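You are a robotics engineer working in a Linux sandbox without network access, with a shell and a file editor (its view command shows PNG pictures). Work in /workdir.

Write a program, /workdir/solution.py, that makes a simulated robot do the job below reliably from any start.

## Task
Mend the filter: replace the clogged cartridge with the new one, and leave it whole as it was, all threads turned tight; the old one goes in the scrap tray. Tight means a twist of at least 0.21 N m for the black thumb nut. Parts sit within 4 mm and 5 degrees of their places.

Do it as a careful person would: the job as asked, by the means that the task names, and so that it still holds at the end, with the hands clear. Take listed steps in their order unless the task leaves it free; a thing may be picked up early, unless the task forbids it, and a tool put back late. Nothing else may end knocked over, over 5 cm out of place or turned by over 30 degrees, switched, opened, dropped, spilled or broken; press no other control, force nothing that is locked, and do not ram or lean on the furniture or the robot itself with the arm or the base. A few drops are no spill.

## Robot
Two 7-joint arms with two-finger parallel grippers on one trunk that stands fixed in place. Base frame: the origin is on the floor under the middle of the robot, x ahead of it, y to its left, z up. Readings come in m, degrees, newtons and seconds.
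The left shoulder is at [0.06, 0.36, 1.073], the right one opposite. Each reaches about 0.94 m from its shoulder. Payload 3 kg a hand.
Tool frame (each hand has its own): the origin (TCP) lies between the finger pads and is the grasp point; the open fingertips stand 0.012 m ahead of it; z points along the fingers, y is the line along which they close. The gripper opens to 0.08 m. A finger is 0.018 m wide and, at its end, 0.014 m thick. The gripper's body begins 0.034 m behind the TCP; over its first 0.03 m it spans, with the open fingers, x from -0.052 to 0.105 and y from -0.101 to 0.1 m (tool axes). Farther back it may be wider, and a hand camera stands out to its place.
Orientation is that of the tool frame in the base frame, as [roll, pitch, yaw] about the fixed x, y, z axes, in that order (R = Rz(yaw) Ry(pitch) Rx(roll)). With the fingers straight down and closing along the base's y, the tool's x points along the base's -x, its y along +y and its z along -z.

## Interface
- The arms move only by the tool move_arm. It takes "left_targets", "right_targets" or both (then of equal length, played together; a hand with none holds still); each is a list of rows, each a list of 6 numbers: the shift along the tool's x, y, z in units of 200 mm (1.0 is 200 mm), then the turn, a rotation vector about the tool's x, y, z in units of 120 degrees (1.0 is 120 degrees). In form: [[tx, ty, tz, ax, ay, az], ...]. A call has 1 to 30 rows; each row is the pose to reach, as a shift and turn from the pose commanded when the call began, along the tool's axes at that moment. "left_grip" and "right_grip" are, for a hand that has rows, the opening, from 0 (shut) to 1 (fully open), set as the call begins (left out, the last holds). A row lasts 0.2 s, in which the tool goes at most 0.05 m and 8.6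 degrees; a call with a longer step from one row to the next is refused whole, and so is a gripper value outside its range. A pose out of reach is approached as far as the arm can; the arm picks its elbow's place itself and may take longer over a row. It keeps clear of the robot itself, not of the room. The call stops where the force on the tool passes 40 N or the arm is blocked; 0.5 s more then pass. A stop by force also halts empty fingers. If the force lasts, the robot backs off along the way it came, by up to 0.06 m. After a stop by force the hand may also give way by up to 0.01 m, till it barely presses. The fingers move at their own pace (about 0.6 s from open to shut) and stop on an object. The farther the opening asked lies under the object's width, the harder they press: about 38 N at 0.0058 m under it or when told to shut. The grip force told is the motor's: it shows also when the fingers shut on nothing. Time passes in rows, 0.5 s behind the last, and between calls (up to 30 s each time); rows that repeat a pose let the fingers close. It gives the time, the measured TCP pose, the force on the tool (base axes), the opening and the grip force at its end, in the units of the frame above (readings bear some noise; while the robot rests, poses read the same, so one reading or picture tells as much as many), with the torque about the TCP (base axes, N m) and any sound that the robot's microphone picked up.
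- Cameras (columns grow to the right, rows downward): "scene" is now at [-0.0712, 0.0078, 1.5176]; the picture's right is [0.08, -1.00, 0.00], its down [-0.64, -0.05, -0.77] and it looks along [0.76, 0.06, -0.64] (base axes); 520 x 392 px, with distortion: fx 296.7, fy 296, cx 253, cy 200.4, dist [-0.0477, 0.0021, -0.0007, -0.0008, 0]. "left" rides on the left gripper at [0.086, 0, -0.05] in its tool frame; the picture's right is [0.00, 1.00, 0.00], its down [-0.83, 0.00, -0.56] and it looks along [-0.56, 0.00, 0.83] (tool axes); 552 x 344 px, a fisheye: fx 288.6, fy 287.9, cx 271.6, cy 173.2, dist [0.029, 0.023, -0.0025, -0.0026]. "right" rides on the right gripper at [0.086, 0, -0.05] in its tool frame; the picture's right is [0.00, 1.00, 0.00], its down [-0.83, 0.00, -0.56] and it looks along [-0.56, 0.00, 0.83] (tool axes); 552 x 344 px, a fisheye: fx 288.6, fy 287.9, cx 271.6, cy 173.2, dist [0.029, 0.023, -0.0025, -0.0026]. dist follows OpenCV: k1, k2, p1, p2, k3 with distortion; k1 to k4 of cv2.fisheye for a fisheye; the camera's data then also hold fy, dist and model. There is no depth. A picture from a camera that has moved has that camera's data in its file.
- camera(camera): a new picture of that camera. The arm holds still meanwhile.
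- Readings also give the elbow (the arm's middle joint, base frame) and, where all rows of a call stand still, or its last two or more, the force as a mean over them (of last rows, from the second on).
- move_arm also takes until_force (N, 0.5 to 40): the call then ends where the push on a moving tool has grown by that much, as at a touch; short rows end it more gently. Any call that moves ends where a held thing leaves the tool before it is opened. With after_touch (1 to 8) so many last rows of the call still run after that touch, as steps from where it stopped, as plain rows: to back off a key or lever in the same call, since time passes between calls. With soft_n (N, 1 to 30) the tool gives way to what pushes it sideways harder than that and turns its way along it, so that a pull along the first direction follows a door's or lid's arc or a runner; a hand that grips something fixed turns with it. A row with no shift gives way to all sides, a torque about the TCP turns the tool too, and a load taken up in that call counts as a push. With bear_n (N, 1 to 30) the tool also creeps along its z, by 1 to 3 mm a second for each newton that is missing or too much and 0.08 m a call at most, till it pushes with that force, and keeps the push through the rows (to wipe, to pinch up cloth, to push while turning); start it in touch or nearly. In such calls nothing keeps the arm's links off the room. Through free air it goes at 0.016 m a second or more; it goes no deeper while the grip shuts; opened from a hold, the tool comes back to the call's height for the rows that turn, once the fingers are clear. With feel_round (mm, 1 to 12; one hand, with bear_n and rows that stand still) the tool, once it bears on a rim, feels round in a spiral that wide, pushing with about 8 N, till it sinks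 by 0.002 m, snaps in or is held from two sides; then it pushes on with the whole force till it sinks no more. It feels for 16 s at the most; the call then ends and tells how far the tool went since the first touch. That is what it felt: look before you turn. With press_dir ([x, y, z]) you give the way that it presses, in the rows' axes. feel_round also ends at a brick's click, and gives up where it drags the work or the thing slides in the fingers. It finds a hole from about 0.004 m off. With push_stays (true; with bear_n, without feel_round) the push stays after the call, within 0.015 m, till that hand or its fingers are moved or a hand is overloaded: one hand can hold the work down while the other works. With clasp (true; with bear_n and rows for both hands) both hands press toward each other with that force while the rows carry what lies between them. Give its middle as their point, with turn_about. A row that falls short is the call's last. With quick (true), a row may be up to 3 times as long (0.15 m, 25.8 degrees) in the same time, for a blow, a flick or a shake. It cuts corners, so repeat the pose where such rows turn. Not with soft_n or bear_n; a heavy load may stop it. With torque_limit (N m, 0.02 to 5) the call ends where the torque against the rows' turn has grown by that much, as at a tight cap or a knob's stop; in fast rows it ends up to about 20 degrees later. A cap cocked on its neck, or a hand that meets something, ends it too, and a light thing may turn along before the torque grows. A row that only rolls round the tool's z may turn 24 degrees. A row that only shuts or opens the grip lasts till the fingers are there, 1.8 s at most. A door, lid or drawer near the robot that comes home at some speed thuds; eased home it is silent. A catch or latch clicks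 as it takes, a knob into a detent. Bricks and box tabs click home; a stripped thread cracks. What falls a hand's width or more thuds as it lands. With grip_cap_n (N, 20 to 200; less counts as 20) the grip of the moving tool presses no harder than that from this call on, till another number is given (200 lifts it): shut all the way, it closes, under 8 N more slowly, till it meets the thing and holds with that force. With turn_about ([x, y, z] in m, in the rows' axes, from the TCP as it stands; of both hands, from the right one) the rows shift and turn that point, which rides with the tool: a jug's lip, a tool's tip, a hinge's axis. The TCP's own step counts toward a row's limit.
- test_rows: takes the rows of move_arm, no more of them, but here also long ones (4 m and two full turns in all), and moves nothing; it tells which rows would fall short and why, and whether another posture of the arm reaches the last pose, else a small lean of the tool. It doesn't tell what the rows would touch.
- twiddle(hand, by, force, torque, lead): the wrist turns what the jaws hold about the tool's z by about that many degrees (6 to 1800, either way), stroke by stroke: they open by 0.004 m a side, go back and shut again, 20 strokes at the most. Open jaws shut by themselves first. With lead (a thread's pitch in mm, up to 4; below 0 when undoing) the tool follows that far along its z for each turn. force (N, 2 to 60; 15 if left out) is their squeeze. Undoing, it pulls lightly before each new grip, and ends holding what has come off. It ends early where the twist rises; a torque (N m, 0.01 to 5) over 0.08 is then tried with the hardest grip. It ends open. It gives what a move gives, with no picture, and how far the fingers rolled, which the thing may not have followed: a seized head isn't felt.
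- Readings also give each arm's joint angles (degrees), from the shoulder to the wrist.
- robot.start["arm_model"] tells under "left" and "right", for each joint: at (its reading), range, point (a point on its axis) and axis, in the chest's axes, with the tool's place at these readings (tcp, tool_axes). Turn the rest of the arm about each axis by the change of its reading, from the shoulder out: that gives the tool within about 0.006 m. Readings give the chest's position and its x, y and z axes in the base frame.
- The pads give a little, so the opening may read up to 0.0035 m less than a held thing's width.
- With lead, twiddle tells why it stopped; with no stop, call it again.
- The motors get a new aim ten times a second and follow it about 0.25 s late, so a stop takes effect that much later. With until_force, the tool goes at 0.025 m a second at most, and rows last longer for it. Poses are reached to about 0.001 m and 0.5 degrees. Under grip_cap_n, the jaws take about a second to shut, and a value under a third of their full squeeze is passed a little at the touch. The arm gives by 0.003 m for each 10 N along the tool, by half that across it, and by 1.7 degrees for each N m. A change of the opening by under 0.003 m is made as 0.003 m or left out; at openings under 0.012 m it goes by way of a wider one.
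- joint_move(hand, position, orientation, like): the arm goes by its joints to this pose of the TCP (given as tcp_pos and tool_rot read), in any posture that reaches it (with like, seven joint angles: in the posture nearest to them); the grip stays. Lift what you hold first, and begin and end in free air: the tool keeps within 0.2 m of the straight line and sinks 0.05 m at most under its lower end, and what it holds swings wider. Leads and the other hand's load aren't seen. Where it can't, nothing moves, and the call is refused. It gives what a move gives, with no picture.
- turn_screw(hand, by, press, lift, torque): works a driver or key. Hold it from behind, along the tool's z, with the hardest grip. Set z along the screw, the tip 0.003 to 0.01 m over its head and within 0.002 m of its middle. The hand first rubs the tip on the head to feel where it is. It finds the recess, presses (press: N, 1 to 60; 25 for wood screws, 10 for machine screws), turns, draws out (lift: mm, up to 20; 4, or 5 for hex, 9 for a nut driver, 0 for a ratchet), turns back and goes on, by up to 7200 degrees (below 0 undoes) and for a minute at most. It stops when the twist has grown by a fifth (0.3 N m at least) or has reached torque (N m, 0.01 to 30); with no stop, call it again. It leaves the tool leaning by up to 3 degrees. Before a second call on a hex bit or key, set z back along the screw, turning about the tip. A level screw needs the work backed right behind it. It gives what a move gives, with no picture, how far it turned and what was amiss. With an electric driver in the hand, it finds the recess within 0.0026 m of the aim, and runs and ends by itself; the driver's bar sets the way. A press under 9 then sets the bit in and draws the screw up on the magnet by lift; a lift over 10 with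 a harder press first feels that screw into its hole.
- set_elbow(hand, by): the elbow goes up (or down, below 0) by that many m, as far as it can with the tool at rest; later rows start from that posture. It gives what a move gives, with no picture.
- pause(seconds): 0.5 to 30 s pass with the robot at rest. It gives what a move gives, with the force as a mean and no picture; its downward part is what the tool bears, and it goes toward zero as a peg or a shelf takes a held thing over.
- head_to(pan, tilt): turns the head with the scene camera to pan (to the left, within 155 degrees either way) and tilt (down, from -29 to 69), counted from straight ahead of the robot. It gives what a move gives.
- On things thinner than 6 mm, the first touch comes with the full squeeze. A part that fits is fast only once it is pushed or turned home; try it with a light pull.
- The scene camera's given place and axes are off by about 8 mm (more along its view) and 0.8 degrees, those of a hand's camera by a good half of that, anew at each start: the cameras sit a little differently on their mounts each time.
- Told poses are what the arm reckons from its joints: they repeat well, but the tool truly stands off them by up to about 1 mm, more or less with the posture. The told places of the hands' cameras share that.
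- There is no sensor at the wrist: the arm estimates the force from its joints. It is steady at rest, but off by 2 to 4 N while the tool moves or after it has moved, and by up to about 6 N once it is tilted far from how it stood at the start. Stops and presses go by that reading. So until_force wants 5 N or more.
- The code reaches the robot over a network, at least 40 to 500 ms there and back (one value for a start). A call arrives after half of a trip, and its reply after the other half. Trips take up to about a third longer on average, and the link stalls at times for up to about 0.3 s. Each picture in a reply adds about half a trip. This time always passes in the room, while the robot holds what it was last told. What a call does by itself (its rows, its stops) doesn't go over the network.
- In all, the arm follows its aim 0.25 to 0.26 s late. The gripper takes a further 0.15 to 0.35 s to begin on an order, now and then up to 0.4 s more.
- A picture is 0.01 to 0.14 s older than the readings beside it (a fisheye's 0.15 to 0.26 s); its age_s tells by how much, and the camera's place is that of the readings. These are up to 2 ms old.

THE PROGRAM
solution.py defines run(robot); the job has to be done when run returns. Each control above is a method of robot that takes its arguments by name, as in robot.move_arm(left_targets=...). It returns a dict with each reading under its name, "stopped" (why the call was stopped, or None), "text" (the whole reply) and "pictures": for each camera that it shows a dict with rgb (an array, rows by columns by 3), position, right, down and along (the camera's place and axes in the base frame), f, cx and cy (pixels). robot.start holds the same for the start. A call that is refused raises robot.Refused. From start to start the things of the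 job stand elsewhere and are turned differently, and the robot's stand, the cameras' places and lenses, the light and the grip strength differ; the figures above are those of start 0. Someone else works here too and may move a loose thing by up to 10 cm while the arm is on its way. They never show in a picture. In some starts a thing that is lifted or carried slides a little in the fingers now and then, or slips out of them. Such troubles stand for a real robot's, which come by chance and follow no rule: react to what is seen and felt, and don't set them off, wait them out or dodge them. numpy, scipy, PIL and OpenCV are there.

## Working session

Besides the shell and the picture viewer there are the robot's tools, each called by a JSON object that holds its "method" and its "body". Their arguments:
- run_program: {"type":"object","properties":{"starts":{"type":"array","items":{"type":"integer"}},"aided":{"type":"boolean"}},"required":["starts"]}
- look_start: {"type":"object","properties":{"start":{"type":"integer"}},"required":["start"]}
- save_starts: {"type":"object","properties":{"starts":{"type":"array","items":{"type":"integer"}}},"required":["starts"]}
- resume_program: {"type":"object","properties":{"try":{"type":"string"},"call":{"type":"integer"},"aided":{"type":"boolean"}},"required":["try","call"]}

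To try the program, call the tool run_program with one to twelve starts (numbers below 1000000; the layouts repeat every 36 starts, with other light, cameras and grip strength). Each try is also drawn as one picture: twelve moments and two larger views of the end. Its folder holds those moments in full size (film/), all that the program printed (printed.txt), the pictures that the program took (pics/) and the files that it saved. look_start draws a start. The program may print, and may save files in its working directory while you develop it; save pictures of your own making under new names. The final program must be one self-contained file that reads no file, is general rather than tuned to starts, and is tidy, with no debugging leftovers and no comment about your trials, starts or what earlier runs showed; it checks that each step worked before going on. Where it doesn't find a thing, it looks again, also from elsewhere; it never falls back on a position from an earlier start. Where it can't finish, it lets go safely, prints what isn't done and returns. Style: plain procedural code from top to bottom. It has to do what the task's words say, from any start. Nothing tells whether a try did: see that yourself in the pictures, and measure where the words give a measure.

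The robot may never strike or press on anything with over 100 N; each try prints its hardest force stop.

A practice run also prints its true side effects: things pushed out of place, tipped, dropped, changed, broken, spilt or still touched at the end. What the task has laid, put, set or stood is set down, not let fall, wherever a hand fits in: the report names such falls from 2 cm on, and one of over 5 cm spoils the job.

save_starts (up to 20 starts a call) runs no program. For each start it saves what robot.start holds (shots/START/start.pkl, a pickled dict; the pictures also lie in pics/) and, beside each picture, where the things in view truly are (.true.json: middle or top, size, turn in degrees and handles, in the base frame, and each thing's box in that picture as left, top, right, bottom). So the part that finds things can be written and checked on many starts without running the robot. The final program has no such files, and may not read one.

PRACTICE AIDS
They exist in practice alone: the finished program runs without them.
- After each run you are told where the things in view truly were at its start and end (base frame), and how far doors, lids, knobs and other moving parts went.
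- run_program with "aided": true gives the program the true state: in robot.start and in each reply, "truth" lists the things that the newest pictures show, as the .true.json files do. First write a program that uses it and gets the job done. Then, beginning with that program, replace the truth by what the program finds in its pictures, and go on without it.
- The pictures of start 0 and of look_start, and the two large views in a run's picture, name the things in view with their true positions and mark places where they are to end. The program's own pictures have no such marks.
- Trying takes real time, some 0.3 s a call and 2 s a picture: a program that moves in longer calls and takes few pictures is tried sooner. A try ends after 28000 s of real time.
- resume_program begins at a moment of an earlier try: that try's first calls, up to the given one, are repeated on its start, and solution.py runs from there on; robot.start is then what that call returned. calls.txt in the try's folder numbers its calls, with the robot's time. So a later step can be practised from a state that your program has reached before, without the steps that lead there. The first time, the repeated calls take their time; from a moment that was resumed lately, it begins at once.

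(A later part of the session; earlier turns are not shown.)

```bash
cd /workdir; ls; wc -l dev/main.py; sed -n 1,420p dev/main.py
```

```text
anom.py
dev
ed.py
flt.sh
lg.py
m1.png
m2.png
mk.sh
mont.py
pic.py
pics
runs
shots
solution.py
start0
summ.py
t.py
t2.py
1150 dev/main.py
"""Mends the water filter: strips the rod, bins the clogged cartridge and builds the filter up with the new one.

Parts are carried with the fingers leaning forward, which puts the hand's camera straight over their bore.
Only the thumb nut is turned with the fingers straight down. A part's place is the middle of its top face.
"""
import cv2
import numpy as np
from scipy.ndimage import binary_dilation, binary_opening, distance_transform_edt, label
from scipy.optimize import least_squares
from scipy.spatial.transform import Rotation

TABLE = 0.85
ROD_TIP = TABLE + 0.149
THREAD_START = TABLE + 0.142
PITCH = 1.25
SNUG = 0.2
TIGHT = (0.33, 0.33, 0.28)
LEAN = 57.0
OUTWARD = 27.0
LEAFLET_SLOPE = 0.5
BOTTLE_FOOT = 0.129
CELL = 0.004
SLACKS = (0.009, 0.018, 0.018, 0.025)
UP = np.array([0.0, 0.0, 1.0])
AROUND = np.array([[np.cos(a), np.sin(a), 0.0] for a in np.radians(np.arange(0, 360, 4))])
FLIP = np.diag([-1.0, 1.0, -1.0])
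SIDE = {"left": -1, "right": 1}
OTHER = {"left": "right", "right": "left"}

# band: how far the top's colour reaches down the side; seat: the bottom's height over the table on the rod;
# sunk and short: how far the grasp point lies under the top and before the axis; lean: the fingers' angle from
# the vertical; side: the side of the filter on which the part is laid by (1 is right).
FIELDS = ("tint", "radius", "height", "band", "seat", "sunk", "short", "lean", "side")
THINGS = {name: dict(zip(FIELDS, row)) for name, row in {
    "clogged cartridge": ("white", 0.021, 0.052, 0.004, 0.024, 0.011, 0.0, LEAN, -1),
    "new cartridge": ("white", 0.021, 0.052, 0.052, 0.024, 0.011, 0.0, LEAN, 1),
    "carbon block": ("white", 0.021, 0.04, 0.004, 0.076, 0.012, 0.0, LEAN, -1),
    "sealing disc": ("blue", 0.021, 0.012, 0.012, 0.116, -0.006, 0.002, 50.0, -1),
    "housing": ("blue", 0.029, 0.11, 0.004, 0.024, 0.017, 0.003, LEAN, 1),
    "thumb nut": ("black", 0.016, 0.018, 0.018, 0.134, 0.0, 0.002, 50.0, 1),
    "base": ("white", 0.0654, 0.0175, 0.0),
    "tray": ("orange", 0.068, 0.026, 0.026),
}.items()}

# The hand's shape in the right tool's frame. Boxes (x, y, z from and to): palm, box under the palm, camera, flange,
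# and the joint behind the wrist, which stands out sideways while the hand leans.
BOXES = [np.mgrid[x0:x1:4j, y0:y1:10j, z0:z1:4j].reshape(3, -1).T for x0, x1, y0, y1, z0, z1 in (
    (-0.032, 0.032, -0.102, 0.102, -0.105, -0.036), (-0.052, -0.032, -0.03, 0.03, -0.091, -0.046),
    (0.032, 0.111, -0.02, 0.02, -0.089, -0.055), (0.0, 0.06, -0.06, 0.06, -0.15, -0.12),
    (-0.12, 0.07, 0.03, 0.15, -0.27, -0.16))]
PAD = np.mgrid[-0.009:0.009:2j, 0:0.012:2j, -0.012:0.012:2j].reshape(3, -1).T
WRIST = np.vstack([0.052 * AROUND[::6] - z * UP for z in np.linspace(0.12, 0.29, 8)])
UPRIGHT_JOINTS = [-8, -23, -2, 136, -1, 66, -10]
LEANING_JOINTS = [-9, -29, -1, 154, -88, 22, -78]

state = {}


class Stuck(Exception):
    """The job cannot go on."""


class Slipped(Exception):
    """The carried part has left the fingers."""


def direction(degrees):
    return np.array([np.cos(np.radians(degrees)), np.sin(np.radians(degrees)), 0.0])


def level(point, z):
    return np.array([point[0], point[1], z])


def apart(a, b):
    return np.linalg.norm((np.asarray(a) - b)[..., :2], axis=-1)


# ---------------------------------------------------------------- pictures

def mounted(picture, mount):
    """The picture with its camera's place corrected by a shift and a turn in the camera's own axes."""
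    axes = np.array([picture["right"], picture["down"], picture["along"]]).T
    return dict(picture, eye=picture["position"] + axes @ mount[:3],
                axes=axes @ Rotation.from_rotvec(mount[3:]).as_matrix())


def developed(picture, camera):
    """The picture freed of its colour cast, with the camera's best known place."""
    rgb = picture["rgb"].astype(np.float32)
    high, low = rgb.max(2), rgb.min(2)
    greys = rgb[(low > 0.7 * high) & (low > 60) & (high < 250)]
    cast = np.median(greys / greys.mean(1, keepdims=True), axis=0) if len(greys) > 500 else np.ones(3)
    return dict(mounted(picture, state["mount"][camera]), image=(rgb / cast).astype(np.float32), camera=camera)


def project(view, points):
    x, y, z = np.moveaxis((points - view["eye"]) @ view["axes"], -1, 0)
    k = view["dist"]
    if view["model"] == "fisheye":
        r = np.hypot(x, y) + 1e-9
        t = np.arctan2(r, z)
        scale = t * (1 + k[0] * t**2 + k[1] * t**4 + k[2] * t**6 + k[3] * t**8) / r
        u, v = x * scale, y * scale
    else:
        x, y = x / np.maximum(z, 1e-3), y / np.maximum(z, 1e-3)
        r2 = np.minimum(x * x + y * y, 4)
        scale = 1 + k[0] * r2 + k[1] * r2**2 + k[4] * r2**3
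        u = x * scale + 2 * k[2] * x * y + k[3] * (r2 + 2 * x * x)
        v = y * scale + 2 * k[3] * x * y + k[2] * (r2 + 2 * y * y)
    return np.stack([view["cx"] + view["f"] * u, view["cy"] + view["fy"] * v], -1)


def sample(view, points):
    pixels = np.clip(project(view, points), -10, 5000).astype(np.float32)
    return cv2.remap(view["image"], pixels, None, cv2.INTER_LINEAR, borderValue=(np.nan,) * 3)


def blanked(view, points):
    """The picture without what lies within the outline of the points."""
    pixels = project(view, points[(points - view["eye"]) @ view["along"] > 0]).round().astype(np.int32)
    if len(pixels) < 3:
        return view
    return dict(view, image=cv2.fillConvexPoly(view["image"].copy(), cv2.convexHull(pixels), (np.nan,) * 3))


def tinted(colours, tint):
    r, g, b = np.moveaxis(colours, -1, 0)
    high, low = colours.max(-1), colours.min(-1)
    if tint == "blue":
        return (b > 1.6 * r) & (b > 1.3 * g) & (b > 45)
    if tint == "white":
        return (low > 0.72 * high) & (low > 55)
    if tint == "black":
        return (high < 75) & (high - low < 20)
    hue = (g - b) / np.maximum(r - b, 1)
    if tint == "orange":
        return (hue > 0.36) & (hue < 0.58) & (b < 0.45 * r) & (r > 60)
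    return (hue > -0.03) & (hue < 0.48) & (g < 0.75 * r) & (r > 50)


def bare(colours):
    """How likely it is that each colour shows the bare table, be it in a shadow. Behind the housing it is paler."""
    red, blue = colours[..., 0], colours[..., 2]
    return np.where(np.isnan(red), 0.7, tinted(3 * colours, "wood") & (blue < 0.45 * red))


def grid(centre, z, half, cell):
    steps = cell * np.arange(-round(half / cell), round(half / cell) + 1)
    x, y = np.meshgrid(centre[0] + steps, centre[1] + steps, indexing="ij")
    return np.stack([x, y, np.full_like(x, z)], -1)


def ring(values, inner, outer, cell):
    """The mean of the values over a ring round each cell."""
    count = int(outer / cell) + 1
    distance = cell * np.hypot(*np.mgrid[-count:count + 1, -count:count + 1])
    kernel = ((distance >= inner) & (distance <= outer)).astype(np.float32)
    return cv2.filter2D(np.nan_to_num(values.astype(np.float32)), -1, kernel / kernel.sum())


def peak(score, points):
    index = np.unravel_index(score.argmax(), score.shape)
    return points[index], score[index]


def trace(view, name, top, radius, span):
    """The points of a round thing's outline that lie within the span of where it is expected."""
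    thing = THINGS[name]
    rim = top + radius * AROUND
    rim[((view["eye"] - rim) * AROUND).sum(1) > 0, 2] -= thing["band"]
    step = 0.5 * np.linalg.norm(top - view["eye"]) / view["f"]
    offsets = step * np.arange(-int(span / step) - 8, int(span / step) + 9)
    colours = sample(view, rim[:, None] + offsets[:, None] * AROUND[:, None])
    own = tinted(colours, thing["tint"])
    change = np.nan_to_num(np.linalg.norm(colours[:, 7:-3] - colours[:, 3:-7], axis=2))
    change *= own[:, :-10] * np.where(own[:, 10:], 0.4, 1.0)
    index = np.clip(change.argmax(1), 1, change.shape[1] - 2)
    before, at, after = (change[np.arange(len(rim)), index + k] for k in (-1, 0, 1))
    good = (np.minimum(before, after) > 0.6 * at) & (np.maximum(before, after) <= at) & (at > 8)
    shift = offsets[index + 5] + 0.5 * step * (before - after) / np.minimum(before - 2 * at + after, -1e-6)
    return (rim + shift[:, None] * AROUND)[good]


def misfit(circle, points, radius):
    return np.append(apart(points, np.append(circle[:2], 0)) - circle[2], 0.3 * (circle[2] - radius))


def outline(view, name, top, span):
    """The middle of a round thing's outline at the expected height and its size as a share of the true one."""
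    pixel = np.linalg.norm(top - view["eye"]) / view["f"]
    radius = THINGS[name]["radius"] / pixel
    circle = np.append(top[:2] / pixel, radius)
    for width in (span, span / 2, 0.001):
        points = trace(view, name, level(circle * pixel, top[2]), circle[2] * pixel, width) / pixel
        if len(points) < 12:
            return top, 0
        for scale in (2.0, 0.5):
            circle = least_squares(misfit, circle, loss="cauchy", f_scale=scale, args=(points, radius)).x
    borne = np.sum(np.abs(misfit(circle, points, radius)) < 1) > len(AROUND) / 4
    return level(circle * pixel, top[2]), borne * circle[2] / radius


def fit(view, name, top, span=0.006):
    """The thing's place by its outline, or None if the outline doesn't bear it out."""
    blur = 1.5 * np.linalg.norm(top - view["eye"]) / view["f"] / THINGS[name]["radius"]
    top, size = outline(view, name, top, span)
    return top if abs(size - 1) < blur + (0.06 if state["mount"][view["camera"]].any() else 0.18) else None


def along_sight(view, points, share):
    """The points moved along their lines of sight, to that share of their distance from the camera."""
    return view["eye"] + share * (points - view["eye"])


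def likeness(view, name, points, cell):
    """How much the picture looks like the thing's top at each of the points."""
    radius = THINGS[name]["radius"]
    colours = sample(view, points)
    own, wood = tinted(colours, THINGS[name]["tint"]), tinted(colours, "wood")
    if name == "tray":
        return ring(own, 0.02, 0.048, cell) * (1 - ring(own, 0.07, 0.09, cell))
    if name == "base":
        return ring(own | tinted(colours, "blue"), 0.04, 0.06, cell) * ring(wood, 0.072, 0.09, cell)
    inside = ring(own, 0.008, radius - 0.002, cell)
    if name == "housing":
        return inside * (1 - ring(own, radius + 0.003, radius + 0.01, cell))
    score = inside * ring(wood | tinted(colours, "orange"), radius + 0.003, radius + 0.011, cell)
    if THINGS[name]["tint"] == "white":
        bore = ring(colours[..., 1], 0, 0.003, cell) / (ring(colours[..., 1], 0.008, 0.016, cell) + 1)
        score *= np.clip(3 * (1 - bore), 0, 1)
    return score


def without_others(view, name):
    """The picture without the filter and without the loose parts, but for the named one."""
    view = blanked(view, part_points("housing", level(place("base"), ROD_TIP + 0.01)))
    for other in state["place"].keys() - {name, "base", "tray", *state["stack"]}:
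        view = blanked(view, part_points(other, place(other)))
    return view


def spot(view, name, span):
    """Where the thing stands on the table within the span round its last place, or None."""
    near, thing, cell = state["place"][name], THINGS[name], 0.002
    points = grid(near, TABLE + thing["height"], span + 0.09, cell)
    behind = along_sight(view, points, 1 / (1 - thing["height"] / (view["eye"][2] - TABLE)))
    view = view if name in ("base", "tray") else without_others(view, name)
    score = likeness(view, name, points, cell) * (apart(points, near) < span)
    score *= (inland(points) > 0) & (inland(behind) > 0) & (room(points) > 0)
    if name == "tray":
        top, value = peak(score, points)
        if value < 0.5:
            return None
        patches = label(tinted(sample(view, points), "orange") & (apart(points, top) < 0.08))[0]
        blob = patches == np.bincount(patches[patches > 0]).argmax()
        return level(np.array(cv2.minAreaRect(1000 * points[blob][:, :2].astype(np.float32))[0]) / 1000, top[2])
    for other in state["place"].keys() - {name, "tray"} - set(state["stack"]):
        score *= apart(points, place(other)) > THINGS[other]["radius"] + 0.01
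    for _ in range(3):
        top, value = peak(score, points)
        seen = fit(view, name, top, 0.008) if value > 0.3 else None
        if seen is not None and score[apart(points, seen) < 0.003].any():
            return seen
        score *= apart(points, top) > thing["radius"]
    return None


def spot_lying(views, name):
    """How much the best match looks like the part on its side, its middle, and the heading in which its top points."""
    thing = THINGS[name]
    radius, length = thing["radius"], thing["height"]
    views = [blanked(without_others(view, name), part_points("base", place("base"))) for view in views]
    tops = grid(place("base"), TABLE + radius, 0.48, 0.003)
    votes = sum(tinted(sample(view, tops + radius * UP), thing["tint"]) for view in views)
    tops = tops[(votes > 1) & (inland(tops) > 0) & (room(tops) > radius)]
    stations, arc = np.linspace(0, 0.004 - length, 5), radius * AROUND[[-12, -6, 0, 6, 12]]
    back = [[x, y, z] for x in stations for z, y, _ in arc]
    sides = [[x, side * (radius + 0.007), 0] for side in (-1, 1) for x in stations]
    ends = [[x, y, way * z] for way in (-1, 1) for x in (0.006, -length - 0.002) for z, y, _ in arc]
    matches = [(0, None, None)]
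    for heading in range(0, 360, 6) if len(tops) else ():
        turn, total = Rotation.from_euler("z", heading, degrees=True), 0
        for view in views:
            body, beside, beyond = (sample(view, tops[:, None] + turn.apply(part)) for part in (back, sides, ends))
            own = tinted(body, thing["tint"])
            score = own[:, :5].mean(1) * (1 if name == "housing" else own[:, -5:].mean(1))
            score *= bare(beside).reshape(-1, 2, 5).mean(2).min(1) * bare(beyond).reshape(-1, 2, 10).max(1).mean(1)
            total = total + score * (1 - bare(body).mean(1))
        matches.append((total.max(), tops[total.argmax()] + stations.mean() * direction(heading), heading))
    return max(matches, key=lambda match: match[0])


# ---------------------------------------------------------------- the table and what stands on it

def place(name):
    if name not in state["stack"]:
        return state["place"][name]
    return level(state["place"]["base"], TABLE + THINGS[name]["seat"] + THINGS[name]["height"])


def landing(name):
    """Where the top of a part comes to rest that is let down over the rod."""
    thing = THINGS[name]
    return level(place("base"), (THREAD_START if name == "thumb nut" else TABLE + thing["seat"]) + thing["height"])


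def inland(points):
    """How far the points lie within the table's front and left edges."""
    depth, side = points @ direction(state["facing"]), points @ direction(state["facing"] + 90)
    return np.minimum(depth - state["front"], state["end"] - side)


def room(points):
    """How far the points lie from the tall things: the upright ones, and the white leaflet, which leans back."""
    feet = points - LEAFLET_SLOPE * np.clip(points[..., 2:] - TABLE, 0, 0.2) * direction(state["facing"])
    gaps = []
    for where, distances in zip((points, feet), state["room"]):
        cells = np.round((where - state["corner"])[..., :2] / CELL).astype(int).clip(0, len(distances) - 1)
        gaps.append(distances[cells[..., 0], cells[..., 1]])
    return np.minimum(*gaps)


def edge(distances, share):
    """How sharply the bare table ends at its sharpest step outward, and the distance of that step."""
    bins = (distances / CELL).astype(int)
    profile = np.bincount(bins, share) / np.maximum(np.bincount(bins), 1)
    steps = np.convolve(profile, np.repeat([-1, 1], 4), "valid")[bins.min():]
    return steps.max(), CELL * (bins.min() + steps.argmax() + 4)


def find_edges(points, share):
    """Finds the way that the table faces, its front edge and its left end."""
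    base, fronts = place("base"), []
    for facing in range(-70, 71):
        out, side = (base - points) @ direction(facing), (points - base) @ direction(facing + 90)
        strip = (out > 0.08) & (out < 0.3) & (np.abs(side) < 0.28)
        fronts.append((*edge(out[strip], share[strip]), facing))
    _, distance, state["facing"] = max(fronts)
    ahead, along = direction(state["facing"]), direction(state["facing"] + 90)
    state["front"] = base @ ahead - distance
    depth, side = points @ ahead - state["front"], (points - base) @ along
    strip = (depth > 0.02) & (depth < 0.26) & (side > 0.1) & (side < 0.5)
    state["end"] = base @ along + edge(side[strip], share[strip])[1]


def bottle_foot(points, colours, wooden):
    """The points under the water bottle. The table shows through it, but paler, in a round patch."""
    red, blue = colours[..., 0], colours[..., 2]
    redness = np.nansum(wooden * (red - blue) / (red + blue + 10), 0) / np.maximum(np.isfinite(red).sum(0), 1)
    outside, inside = (ring(redness, low, low + 0.012, CELL) for low in (BOTTLE_FOOT, BOTTLE_FOOT - 0.012))
    middle, contrast = peak((outside - inside) * (inland(points) > BOTTLE_FOOT), points)
    return (apart(points, middle) < BOTTLE_FOOT + 0.012) & (contrast > 0.08)


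def chart(views):
    """Maps the table: whatever hides its top in all views and is no known thing counts as tall."""
    points = grid(place("base"), TABLE, 0.6, CELL)
    colours = np.array([sample(view, points) for view in views])
    counts = np.maximum(np.isfinite(colours[..., 0]).sum(0), 1)
    wooden = np.array([ring(tinted(seen, "wood") | tinted(seen, "orange"), 0, 0.006, CELL) > 0.8 for seen in colours])
    share = wooden.sum(0) / counts
    find_edges(points, share**2)
    tall = (share < 0.15) & (inland(points) > 0.025)
    for name in state["place"]:
        tall &= apart(points, place(name)) > THINGS[name]["radius"] + 0.015
    bulk = binary_dilation(binary_opening(tall, np.ones((17, 17))), iterations=5)
    tall = bulk & binary_opening(tall, np.ones((9, 9)))
    white = ring(tall * tinted(colours, "white").sum(0) / counts, 0, 0.07, CELL) > 0.4 * ring(tall, 0, 0.07, CELL)
    bottle = bottle_foot(points, colours, wooden)
    state["corner"] = points[0, 0]
    state["room"] = [CELL * (distance_transform_edt(~kind) - distance_transform_edt(kind))
                     for kind in (tall & ~white | bottle, tall & white & ~bottle)]


def post_gap(points, top, radius):
    """The least gap between the points and an upright round thing. Heights are better known, so they count double."""
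    return np.maximum(apart(points, top) - radius, 2 * (points[:, 2] - top[2])).min()


def clearance(points, skip=()):
    """The least gap between the points and anything on the table but the skipped things."""
    base, facing = place("base"), state["facing"]
    posts = [(place(name), THINGS[name]["radius"]) for name in state["place"].keys() - skip - {"base"}]
    posts.append((level(base, TABLE + 0.024), THINGS["base"]["radius"]))
    posts += [(level(base + 0.056 * direction(facing) + side * direction(facing + 90), TABLE + 0.082), 0.012)
              for side in (0, 0.025, 0.05, 0.075)]
    if "rod" not in skip:
        posts.append((level(base, ROD_TIP), 0.005))
    return min(room(points).min(), *(post_gap(points, top, radius) for top, radius in posts))


def attitude(angles):
    """The tool's axes for a heading, a lean and a roll."""
    return Rotation.from_euler("ZYX", angles + [180, 0, 0], degrees=True).as_matrix() @ FLIP


def upright(angles):
    return angles[1] < 25


def hand_points(hand, point, angles, opening):
    fingers = [[x, side * (opening / 2 + y), z] for side in (-1, 1) for x in (-0.009, 0.009)
               for y, z in ((0, 0.012), (0.014, 0.012), (0, -0.01), (0.02, -0.012), (0.032, -0.034))]
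    shape = np.vstack([fingers, WRIST, *(BOXES[:-1] if upright(angles) else BOXES)])
    return point + shape * [1, SIDE[hand], 1] @ attitude(angles).T


def part_points(name, top):
    rim = top + THINGS[name]["radius"] * np.vstack([AROUND[::6], np.zeros(3), 0.5 * AROUND[::12]])
    return np.vstack([rim, rim - THINGS[name]["height"] * UP])


def opening_for(name):
    return min(0.08, 2 * THINGS[name]["radius"] + 0.022)


def grasp_point(name, top, angles):
    return top - THINGS[name]["sunk"] * UP - THINGS[name]["short"] * direction(angles[0])
```

```bash
cd /workdir; sed -n 420,800p dev/main.py
```

```text
def bearing(hand, point):
    x, y = (point - state["shoulder"][hand])[:2]
    return np.degrees(np.arctan2(y, x))


def leaning(hand, point, turn=OUTWARD, lean=LEAN):
    """A leaning stance at a point, turned outward from the shoulder's line so that the wrist stays bent."""
    return np.array([bearing(hand, point) - SIDE[hand] * turn, lean, 0])


def nearer_hand(point):
    return min(SIDE, key=lambda hand: apart(point, state["shoulder"][hand]))


def approach(hand, name, top, from_above=False):
    """The stance in which the hand best holds a part at this place, its clearance, and its points."""
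    skip = {name} | ({"rod", *state["stack"]} if apart(top, place("base")) < 0.01 else set())
    skip |= {"tray"} if apart(top, place("tray")) < 0.04 else set()
    if from_above:
        turns = np.arange(-52, 37, 3)
        tilt = 12 if apart(top, state["shoulder"][hand]) > 0.76 else 0
        stances = [np.append(heading, tilt * direction(bearing(hand, top) - heading)[:2] * [1, -1])
                   for heading in SIDE[hand] * (3 * turns - 110)]
    else:
        turns = np.arange(-12, 43, 6)
        stances = [leaning(hand, top, OUTWARD + turn, THINGS[name]["lean"]) for turn in turns]
    hands = [hand_points(hand, grasp_point(name, top, angles), angles, opening_for(name)) for angles in stances]
    gaps = np.array([clearance(points, skip) for points in hands])
    best = np.argmax(np.minimum(gaps, 0.025) - 4e-6 * turns**2)
    return stances[best], gaps[best], hands[best]


def parking_place(hand, name, from_above, refused):
    """A free place near the filter, away from the edges and from where the hands are still to go."""
    thing, base = THINGS[name], place("base")
    errands = [(side, "new cartridge", level(base, TABLE + 0.076)) for side in SIDE]
    errands.append(("left", "clogged cartridge", place("tray") + 0.03 * UP))
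    if "new cartridge" not in (name, *state["stack"]):
        errands.append((state["hand"]["new cartridge"], "new cartridge", place("new cartridge")))
    reserved = np.vstack([approach(*errand)[2] for errand in errands])
    spots = grid(base, TABLE + thing["height"], 0.45, 0.015).reshape(-1, 3)
    reach = apart(spots, state["shoulder"][hand])
    free = (inland(spots) > thing["radius"] + 0.022) & (room(spots) > thing["radius"] + 0.02)
    free &= (reach > 0.5) & (reach < (0.74 if from_above else 0.82))
    free &= (spots - base) @ direction(state["facing"]) < 0.08
    for top in refused:
        free &= apart(spots, top) > 0.05
    spots = spots[free]
    crossing = np.maximum(0, 0.04 + thing["side"] * (spots - base) @ direction(state["facing"] + 90))
    costs = apart(spots, base) + 3 * np.maximum(0, 0.075 - inland(spots)) + 2 * crossing
    chosen, least = None, np.inf
    for cost, top in zip(np.sort(costs), spots[np.argsort(costs)]):
        room_left = clearance(part_points(name, top), {name}) - 0.005
        gap = min(room_left, post_gap(reserved, top, thing["radius"]))
        if room_left > 0.005 and cost + 15 * max(0, 0.022 - gap) < least:
            room_left = min(approach(hand, name, top, mode)[1] for mode in {False, from_above})
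            cost += 15 * max(0, 0.022 - min(gap, room_left))
            if room_left > 0.005 and cost < least:
                chosen, least = top, cost
    if chosen is None:
        raise Stuck(f"there is no free place for the {name}")
    return chosen


# ---------------------------------------------------------------- moving

def act(control, **arguments):
    """Calls a control of the robot, keeps its readings and notices when the carried part is gone."""
    reading = state["reading"] = getattr(state["robot"], control)(**arguments)
    if state["held"]:
        hand, name, _ = state["held"]
        if reading[hand + "_finger_gap"] < 2 * THINGS[name]["radius"] - 0.006 or "left the" in str(reading["stopped"]):
            raise Slipped
    return reading["stopped"]


def look(hand):
    """A picture from the hand's camera. The black pads of empty fingers are left out of it."""
    act("pause", seconds=0.5)
    view = developed(state["robot"].camera(camera=hand)["pictures"][hand], hand)
    if not state["held"]:
        pad = PAD + [0, state["reading"][hand + "_finger_gap"] / 2, 0]
        for side in (-1, 1):
            view = blanked(view, tcp(hand) + pad * [1, side, 1] @ tool_axes(hand).T)
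    return view


def tcp(hand):
    return np.array(state["reading"][hand + "_tcp_pos"])


def tool_axes(hand):
    return Rotation.from_euler("xyz", state["reading"][hand + "_tool_rot"], degrees=True).as_matrix()


def stance(hand):
    """The hand's heading, lean and roll. Upright, the heading counts on past a half turn, as the wrist does."""
    angles = Rotation.from_matrix(tool_axes(hand) @ FLIP).as_euler("ZYX", degrees=True) - [180, 0, 0]
    about = SIDE[hand] * (-150 - state["reading"][hand + "_joint angles"][6]) if upright(angles) else 0
    return angles + [360 * round((about - angles[0]) / 360), 0, 0]


def move(hand, goal, angles=None, step=0.045, **options):
    """Moves the tool in a straight line, easing in and out. Tells why it was stopped, if it was."""
    start, axes, first = tcp(hand), tool_axes(hand), stance(hand)
    turn = np.zeros(3) if angles is None else angles - first
    count = 1 + int(1.5 * max(np.linalg.norm(goal - start) / step, np.linalg.norm(turn) / 8))
    if count > 28:
        return (move(hand, (start + goal) / 2, first + turn / 2, step, **options)
                or move(hand, goal, first + turn, step, **options))
    rows = []
    for time in np.arange(1, count + 1) / count:
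        share = time * time * (3 - 2 * time)
        spin = Rotation.from_matrix(axes.T @ attitude(first + share * turn)).as_rotvec(degrees=True)
        rows.append([*((goal - start) @ axes * share / 0.2).tolist(), *(spin / 120).tolist()])
    return act("move_arm", **{hand + "_targets": rows}, **options)


def settle(hand, goal, angles):
    """Corrects the tool's pose unless it is close already or bears on something. Tells whether it is near."""
    for _ in range(2):
        close = np.linalg.norm(tcp(hand) - goal) < 0.0006 and np.abs(stance(hand) - angles).max() < 0.45
        if not close and np.linalg.norm(state["reading"][hand + "_contact_force"]) < 8:
            move(hand, goal, angles, 0.02)
    return np.linalg.norm(tcp(hand) - goal) < 0.004 and np.abs(stance(hand) - angles).max() < 2


def set_jaws(hand, opening):
    act("move_arm", **{hand + "_targets": [[0.0] * 6], hand + "_grip": opening / 0.08})


def rise(hand, z, step=0.03):
    if tcp(hand)[2] < z - 0.002:
        move(hand, level(tcp(hand), z), None, step)


def held_top():
    hand, _, offset = state["held"]
    return tcp(hand) + tool_axes(hand) @ offset


def route_gaps(hand, route):
    """The clearances of the hand and its load along a list of (point, angles). A load off the table counts as near."""
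    gaps = []
    carried = state["held"] if state["held"] and state["held"][0] == hand else None
    for (start, first), (goal, last) in zip(route, route[1:]):
        count = 2 + int(max(np.linalg.norm(goal - start) / 0.012, np.linalg.norm(last - first) / 6))
        for share in np.linspace(0, 1, count):
            point, angles = start + share * (goal - start), first + share * (last - first)
            points = hand_points(hand, point, angles, state["reading"][hand + "_finger_gap"])
            if carried:
                points = np.vstack([points, part_points(carried[1], point + attitude(angles) @ carried[2])])
                gaps.append(min(clearance(points, {carried[1]}), max(0.012, inland(point) - 0.02)))
            else:
                gaps.append(clearance(points))
    return np.array(gaps)


def go(hand, goal, angles):
    """Goes straight to a point, or else over the low things and round the tall ones. Tells whether it got there."""
    start, end = (tcp(hand), stance(hand)), (goal, angles)
    low = max(start[0][2], goal[2])
    routes = [[start, end]]
    if route_gaps(hand, routes[0]).min() < 0.025:
        for z in np.arange(low, max(low, TABLE + 0.28) + 0.001, 0.03):
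            over = [(level(point, z), pose) for point, pose in (start, end)]
            for back in (0, 0.05, 0.11):
                detour = [(point - back * direction(state["facing"]), pose) for point, pose in over if back]
                routes.append([start, over[0], *detour, over[1], end])
    route = min(routes, key=lambda route: np.sum(0.01 + np.exp(-route_gaps(hand, route) / 0.005)))
    gaps = route_gaps(hand, route)
    if gaps.min() < min(0, gaps[0] - 0.003):
        return False
    for point, pose in route[1:]:
        if np.linalg.norm(point - tcp(hand)) > 0.002 or np.abs(pose - stance(hand)).max() > 1:
            if move(hand, point, pose) and move(hand, point, pose, until_force=12):
                return False
    return np.linalg.norm(goal - tcp(hand)) < 0.01


def home(hand, from_above):
    """The hand's point and stance at rest, before the table."""
    point = level(state["shoulder"][hand], TABLE + 0.26) + [0.42 if from_above else 0.46, -0.08 * SIDE[hand], 0]
    return point, np.array([-180 * SIDE[hand], 0, 0] if from_above else [-36 * SIDE[hand], LEAN, 0])


def take_posture(hand, from_above):
    point, angles = home(hand, from_above)
    joints = UPRIGHT_JOINTS if from_above else LEANING_JOINTS
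    if np.abs(np.subtract(state["reading"][hand + "_joint angles"], joints)).max() > 4:
        orientation = Rotation.from_matrix(attitude(angles)).as_euler("xyz", degrees=True)
        act("joint_move", hand=hand, position=point.tolist(), orientation=orientation.tolist(), like=joints)


def rest(hand, from_above=False):
    """Brings the hand home and the arm into its standard posture, from which it drifts as it works."""
    if not go(hand, *home(hand, upright(stance(hand)))):
        raise Stuck(f"the {hand} hand has no way back")
    take_posture(hand, from_above)


def travel(hand, goal, angles):
    """Goes to a point in free air, with the other hand out of the way. Tells whether it got there."""
    other = OTHER[hand]
    if apart(tcp(other), home(other, False)[0]) > 0.05:
        rest(other, upright(stance(other)))
    if upright(angles) != upright(stance(hand)):
        rest(hand, upright(angles))
    return go(hand, goal, angles)


# ---------------------------------------------------------------- finding things

def viewpoints(name):
    """Pictures of a thing's last place, one by one, from several places along the table's front."""
    along, ahead = direction(state["facing"] + 90), direction(state["facing"])
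    for shift, height in ((0, 0.22), (0.12, 0.26), (-0.12, 0.26), (0.3, 0.26), (-0.3, 0.26)):
        side = np.clip(place(name) @ along + shift, place("base") @ along - 0.36, state["end"])
        point = level(side * along + (state["front"] - 0.01) * ahead, TABLE + height)
        hand = nearer_hand(point)
        if not (state["held"] and state["held"][0] == hand) and travel(hand, point, leaning(hand, point)):
            yield look(hand)


def search(name, span=0.25):
    """Looks for a thing that stands on the table within the span round its last place. Tells whether it is found."""
    for view in viewpoints(name):
        found = spot(view, name, span)
        if found is not None:
            state["place"][name] = found
            return True
    return False


def find(name, hand, span):
    """Updates a thing's place by a look from where the hand is, or else by a search. Notes other parts that moved."""
    view = look(hand)
    for other in state["place"].keys() - {name, "base", "tray", *state["stack"]}:
        vacated = tinted(sample(view, place(other) + 0.01 * AROUND[None]), "wood").all()
        seen = spot(view, other, 0.12) if vacated else None
        if seen is not None:
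            state["place"][other] = seen
    seen = spot(view, name, span)
    if seen is not None:
        state["place"][name] = seen
    elif not (search(name) or stand_up(name) or search(name, 0.6)):
        raise Stuck(f"the {name} is not to be found where a hand can take it")


def calibrate(hand):
    """Works out how the hand's camera sits from several views of the filter, and gives those views."""
    views, sightings = [], []
    for back, height, turn in ((0.09, 0.24, 32), (0.03, 0.21, 60), (0, 0.25, 32), (0.03, 0.21, 10)):
        angles = leaning(hand, place("base"), turn)
        if not travel(hand, level(place("base") - back * direction(angles[0]), TABLE + height), angles):
            continue
        view = look(hand)
        views.append(view)
        base = fit(view, "base", place("base"), 0.008) if sightings else spot(view, "base", 0.15)
        lid = None if base is None else fit(view, "housing", level(base, place("housing")[2]))
        if lid is not None:
            sightings += [(view, (top - view["eye"]) @ view["axes"], top[2]) for top in (base, lid)]
            state["place"]["base"] = base

    def misses(values):
        errors = [values[:6] / [3, 3, 6, 6, 6, 6]]
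        for view, ray, z in sightings:
            camera = mounted(view, values[:6] / 1000)
            ray = camera["axes"] @ ray
            point = camera["eye"] + ray * (z - camera["eye"][2]) / ray[2]
            errors.append((1000 * (point - place("base"))[:2] - values[6:]) / 0.3)
        return np.concatenate(errors)

    values = least_squares(misses, np.zeros(8), loss="soft_l1", f_scale=2).x
    if len(sightings) < 6 or np.abs(misses(values)).max() > 8:
        return []
    state["mount"][hand] = values[:6] / 1000
    state["place"]["base"] = place("base") + np.append(values[6:], 0) / 1000
    return views


def spot_filter(views):
    """Where a blue lid stands over a bright foot in the views taken together, or None."""
    feet, lids = (grid((0.7, 0), TABLE + z, 0.6, CELL) for z in (THINGS["base"]["height"], 0.134))
    score = 0
    for view in views:
        blue = tinted(sample(view, lids), "blue")
        lid = ring(blue, 0.016, 0.026, CELL) * (1 - ring(blue, 0.036, 0.046, CELL))
        score = score + likeness(view, "base", feet, CELL) * cv2.dilate(lid, np.ones((5, 5)))
    base, value = peak(score, feet)
    return base if value > 0.6 else None


def survey():
    """Draws both hands back, then finds the filter, the table, the tray and the new cartridge."""
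    views = [developed(state["robot"].start["pictures"][camera], camera) for camera in ("scene", "left", "right")]
    for hand in SIDE:
        point, angles = home(hand, True)
        move(hand, tcp(hand) - max(0, tcp(hand)[0] - point[0]) * direction(0))
        move(hand, point, angles)
        views.append(look(hand))
    base = spot_filter(views)
    for turn in (35, -25):
        if base is None:
            for hand in SIDE:
                point, angles = home(hand, True)
                move(hand, point + 0.08 * UP, angles + [SIDE[hand] * turn, 0, 0])
                views.append(look(hand))
                move(hand, point, angles)
            base = spot_filter(views)
    if base is None:
        raise Stuck("the filter is not to be seen")
    state["place"] = dict.fromkeys(["base", "tray", *state["stack"]], base)
    views = views[1:]
    chart(views)
    for hand in sorted(SIDE, key=lambda hand: hand == nearer_hand(base)):
        views += calibrate(hand) or (search("base", 0.45) and calibrate(hand)) or []
        if not state["mount"][hand].any():
            raise Stuck(f"the {hand} hand's camera does not make out the filter")
    views = [mounted(view, state["mount"][view["camera"]]) for view in views]
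    chart(views)
    for name in ("tray", "new cartridge"):
        state["place"][name] = place("base")
        sightings = [top for top in (spot(view, name, 0.55) for view in views[2:]) if top is not None]
        if len(sightings) > 1:
            state["place"][name] = min(sightings, key=lambda top: apart(sightings, top).sum())
        elif not search(name, 0.6):
            raise Stuck(f"the {name} is not to be seen")
    chart(views)


# ---------------------------------------------------------------- handling parts

def let_go(hand, name):
    """Opens the fingers and lifts them clear of the part, and of the rod if it is near."""
    state["held"] = None
    set_jaws(hand, opening_for(name))
    rise(hand, max(tcp(hand)[2] + 0.045, ROD_TIP + 0.03 if apart(tcp(hand), place("base")) < 0.06 else 0))


def way_to(name, wanted_gap):
    """The hand, stance and clearance to take a part with: its own hand, leaning, unless that has too little room."""
    top, own = place(name), state["hand"][name]
    if name in state["stack"]:
        return own, *approach(own, name, top)[:2]
    options = [(hand, from_above) for from_above in (False, True) for hand in (own, OTHER[own])
               if apart(top, state["shoulder"][hand]) < (0.82 if from_above else 0.84)] + [(nearer_hand(top), False)]
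    ways = [(hand, *approach(hand, name, top, from_above)[:2]) for hand, from_above in options]
    return max(ways, key=lambda way: min(way[2], wanted_gap))


def grip(hand, name, top, goal, angles):
    """Lowers the open hand round a part and shuts it. Tells whether it holds the part."""
    move(hand, level(goal, tcp(hand)[2]), angles)
    if not move(hand, goal, angles, until_force=14) and settle(hand, goal, angles):
        offset = (top - tcp(hand)) @ tool_axes(hand)
        set_jaws(hand, 0)
        if abs(state["reading"][hand + "_finger_gap"] - 2 * THINGS[name]["radius"]) < 0.004:
            state["held"] = hand, name, offset
            return True
    let_go(hand, name)
    return False


def take(name, wanted_gap):
    """Grips a part where it stands. Tells whether it holds it."""
    on_rod = name in state["stack"]
    top = place(name)
    hand, angles, gap = way_to(name, wanted_gap)
    rest(hand, upright(angles))
    set_jaws(hand, opening_for(name))
    hover = level(grasp_point(name, top, angles), (ROD_TIP if on_rod else top[2]) + 0.035)
    if gap > 0:
        travel(hand, hover, angles)
    find("base" if on_rod else name, hand, 0.03)
    if gap <= 0 or apart(place(name), top) > 0.01 or not travel(hand, hover, angles):
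        return False
    return grip(hand, name, place(name), grasp_point(name, place(name), angles), angles)
```

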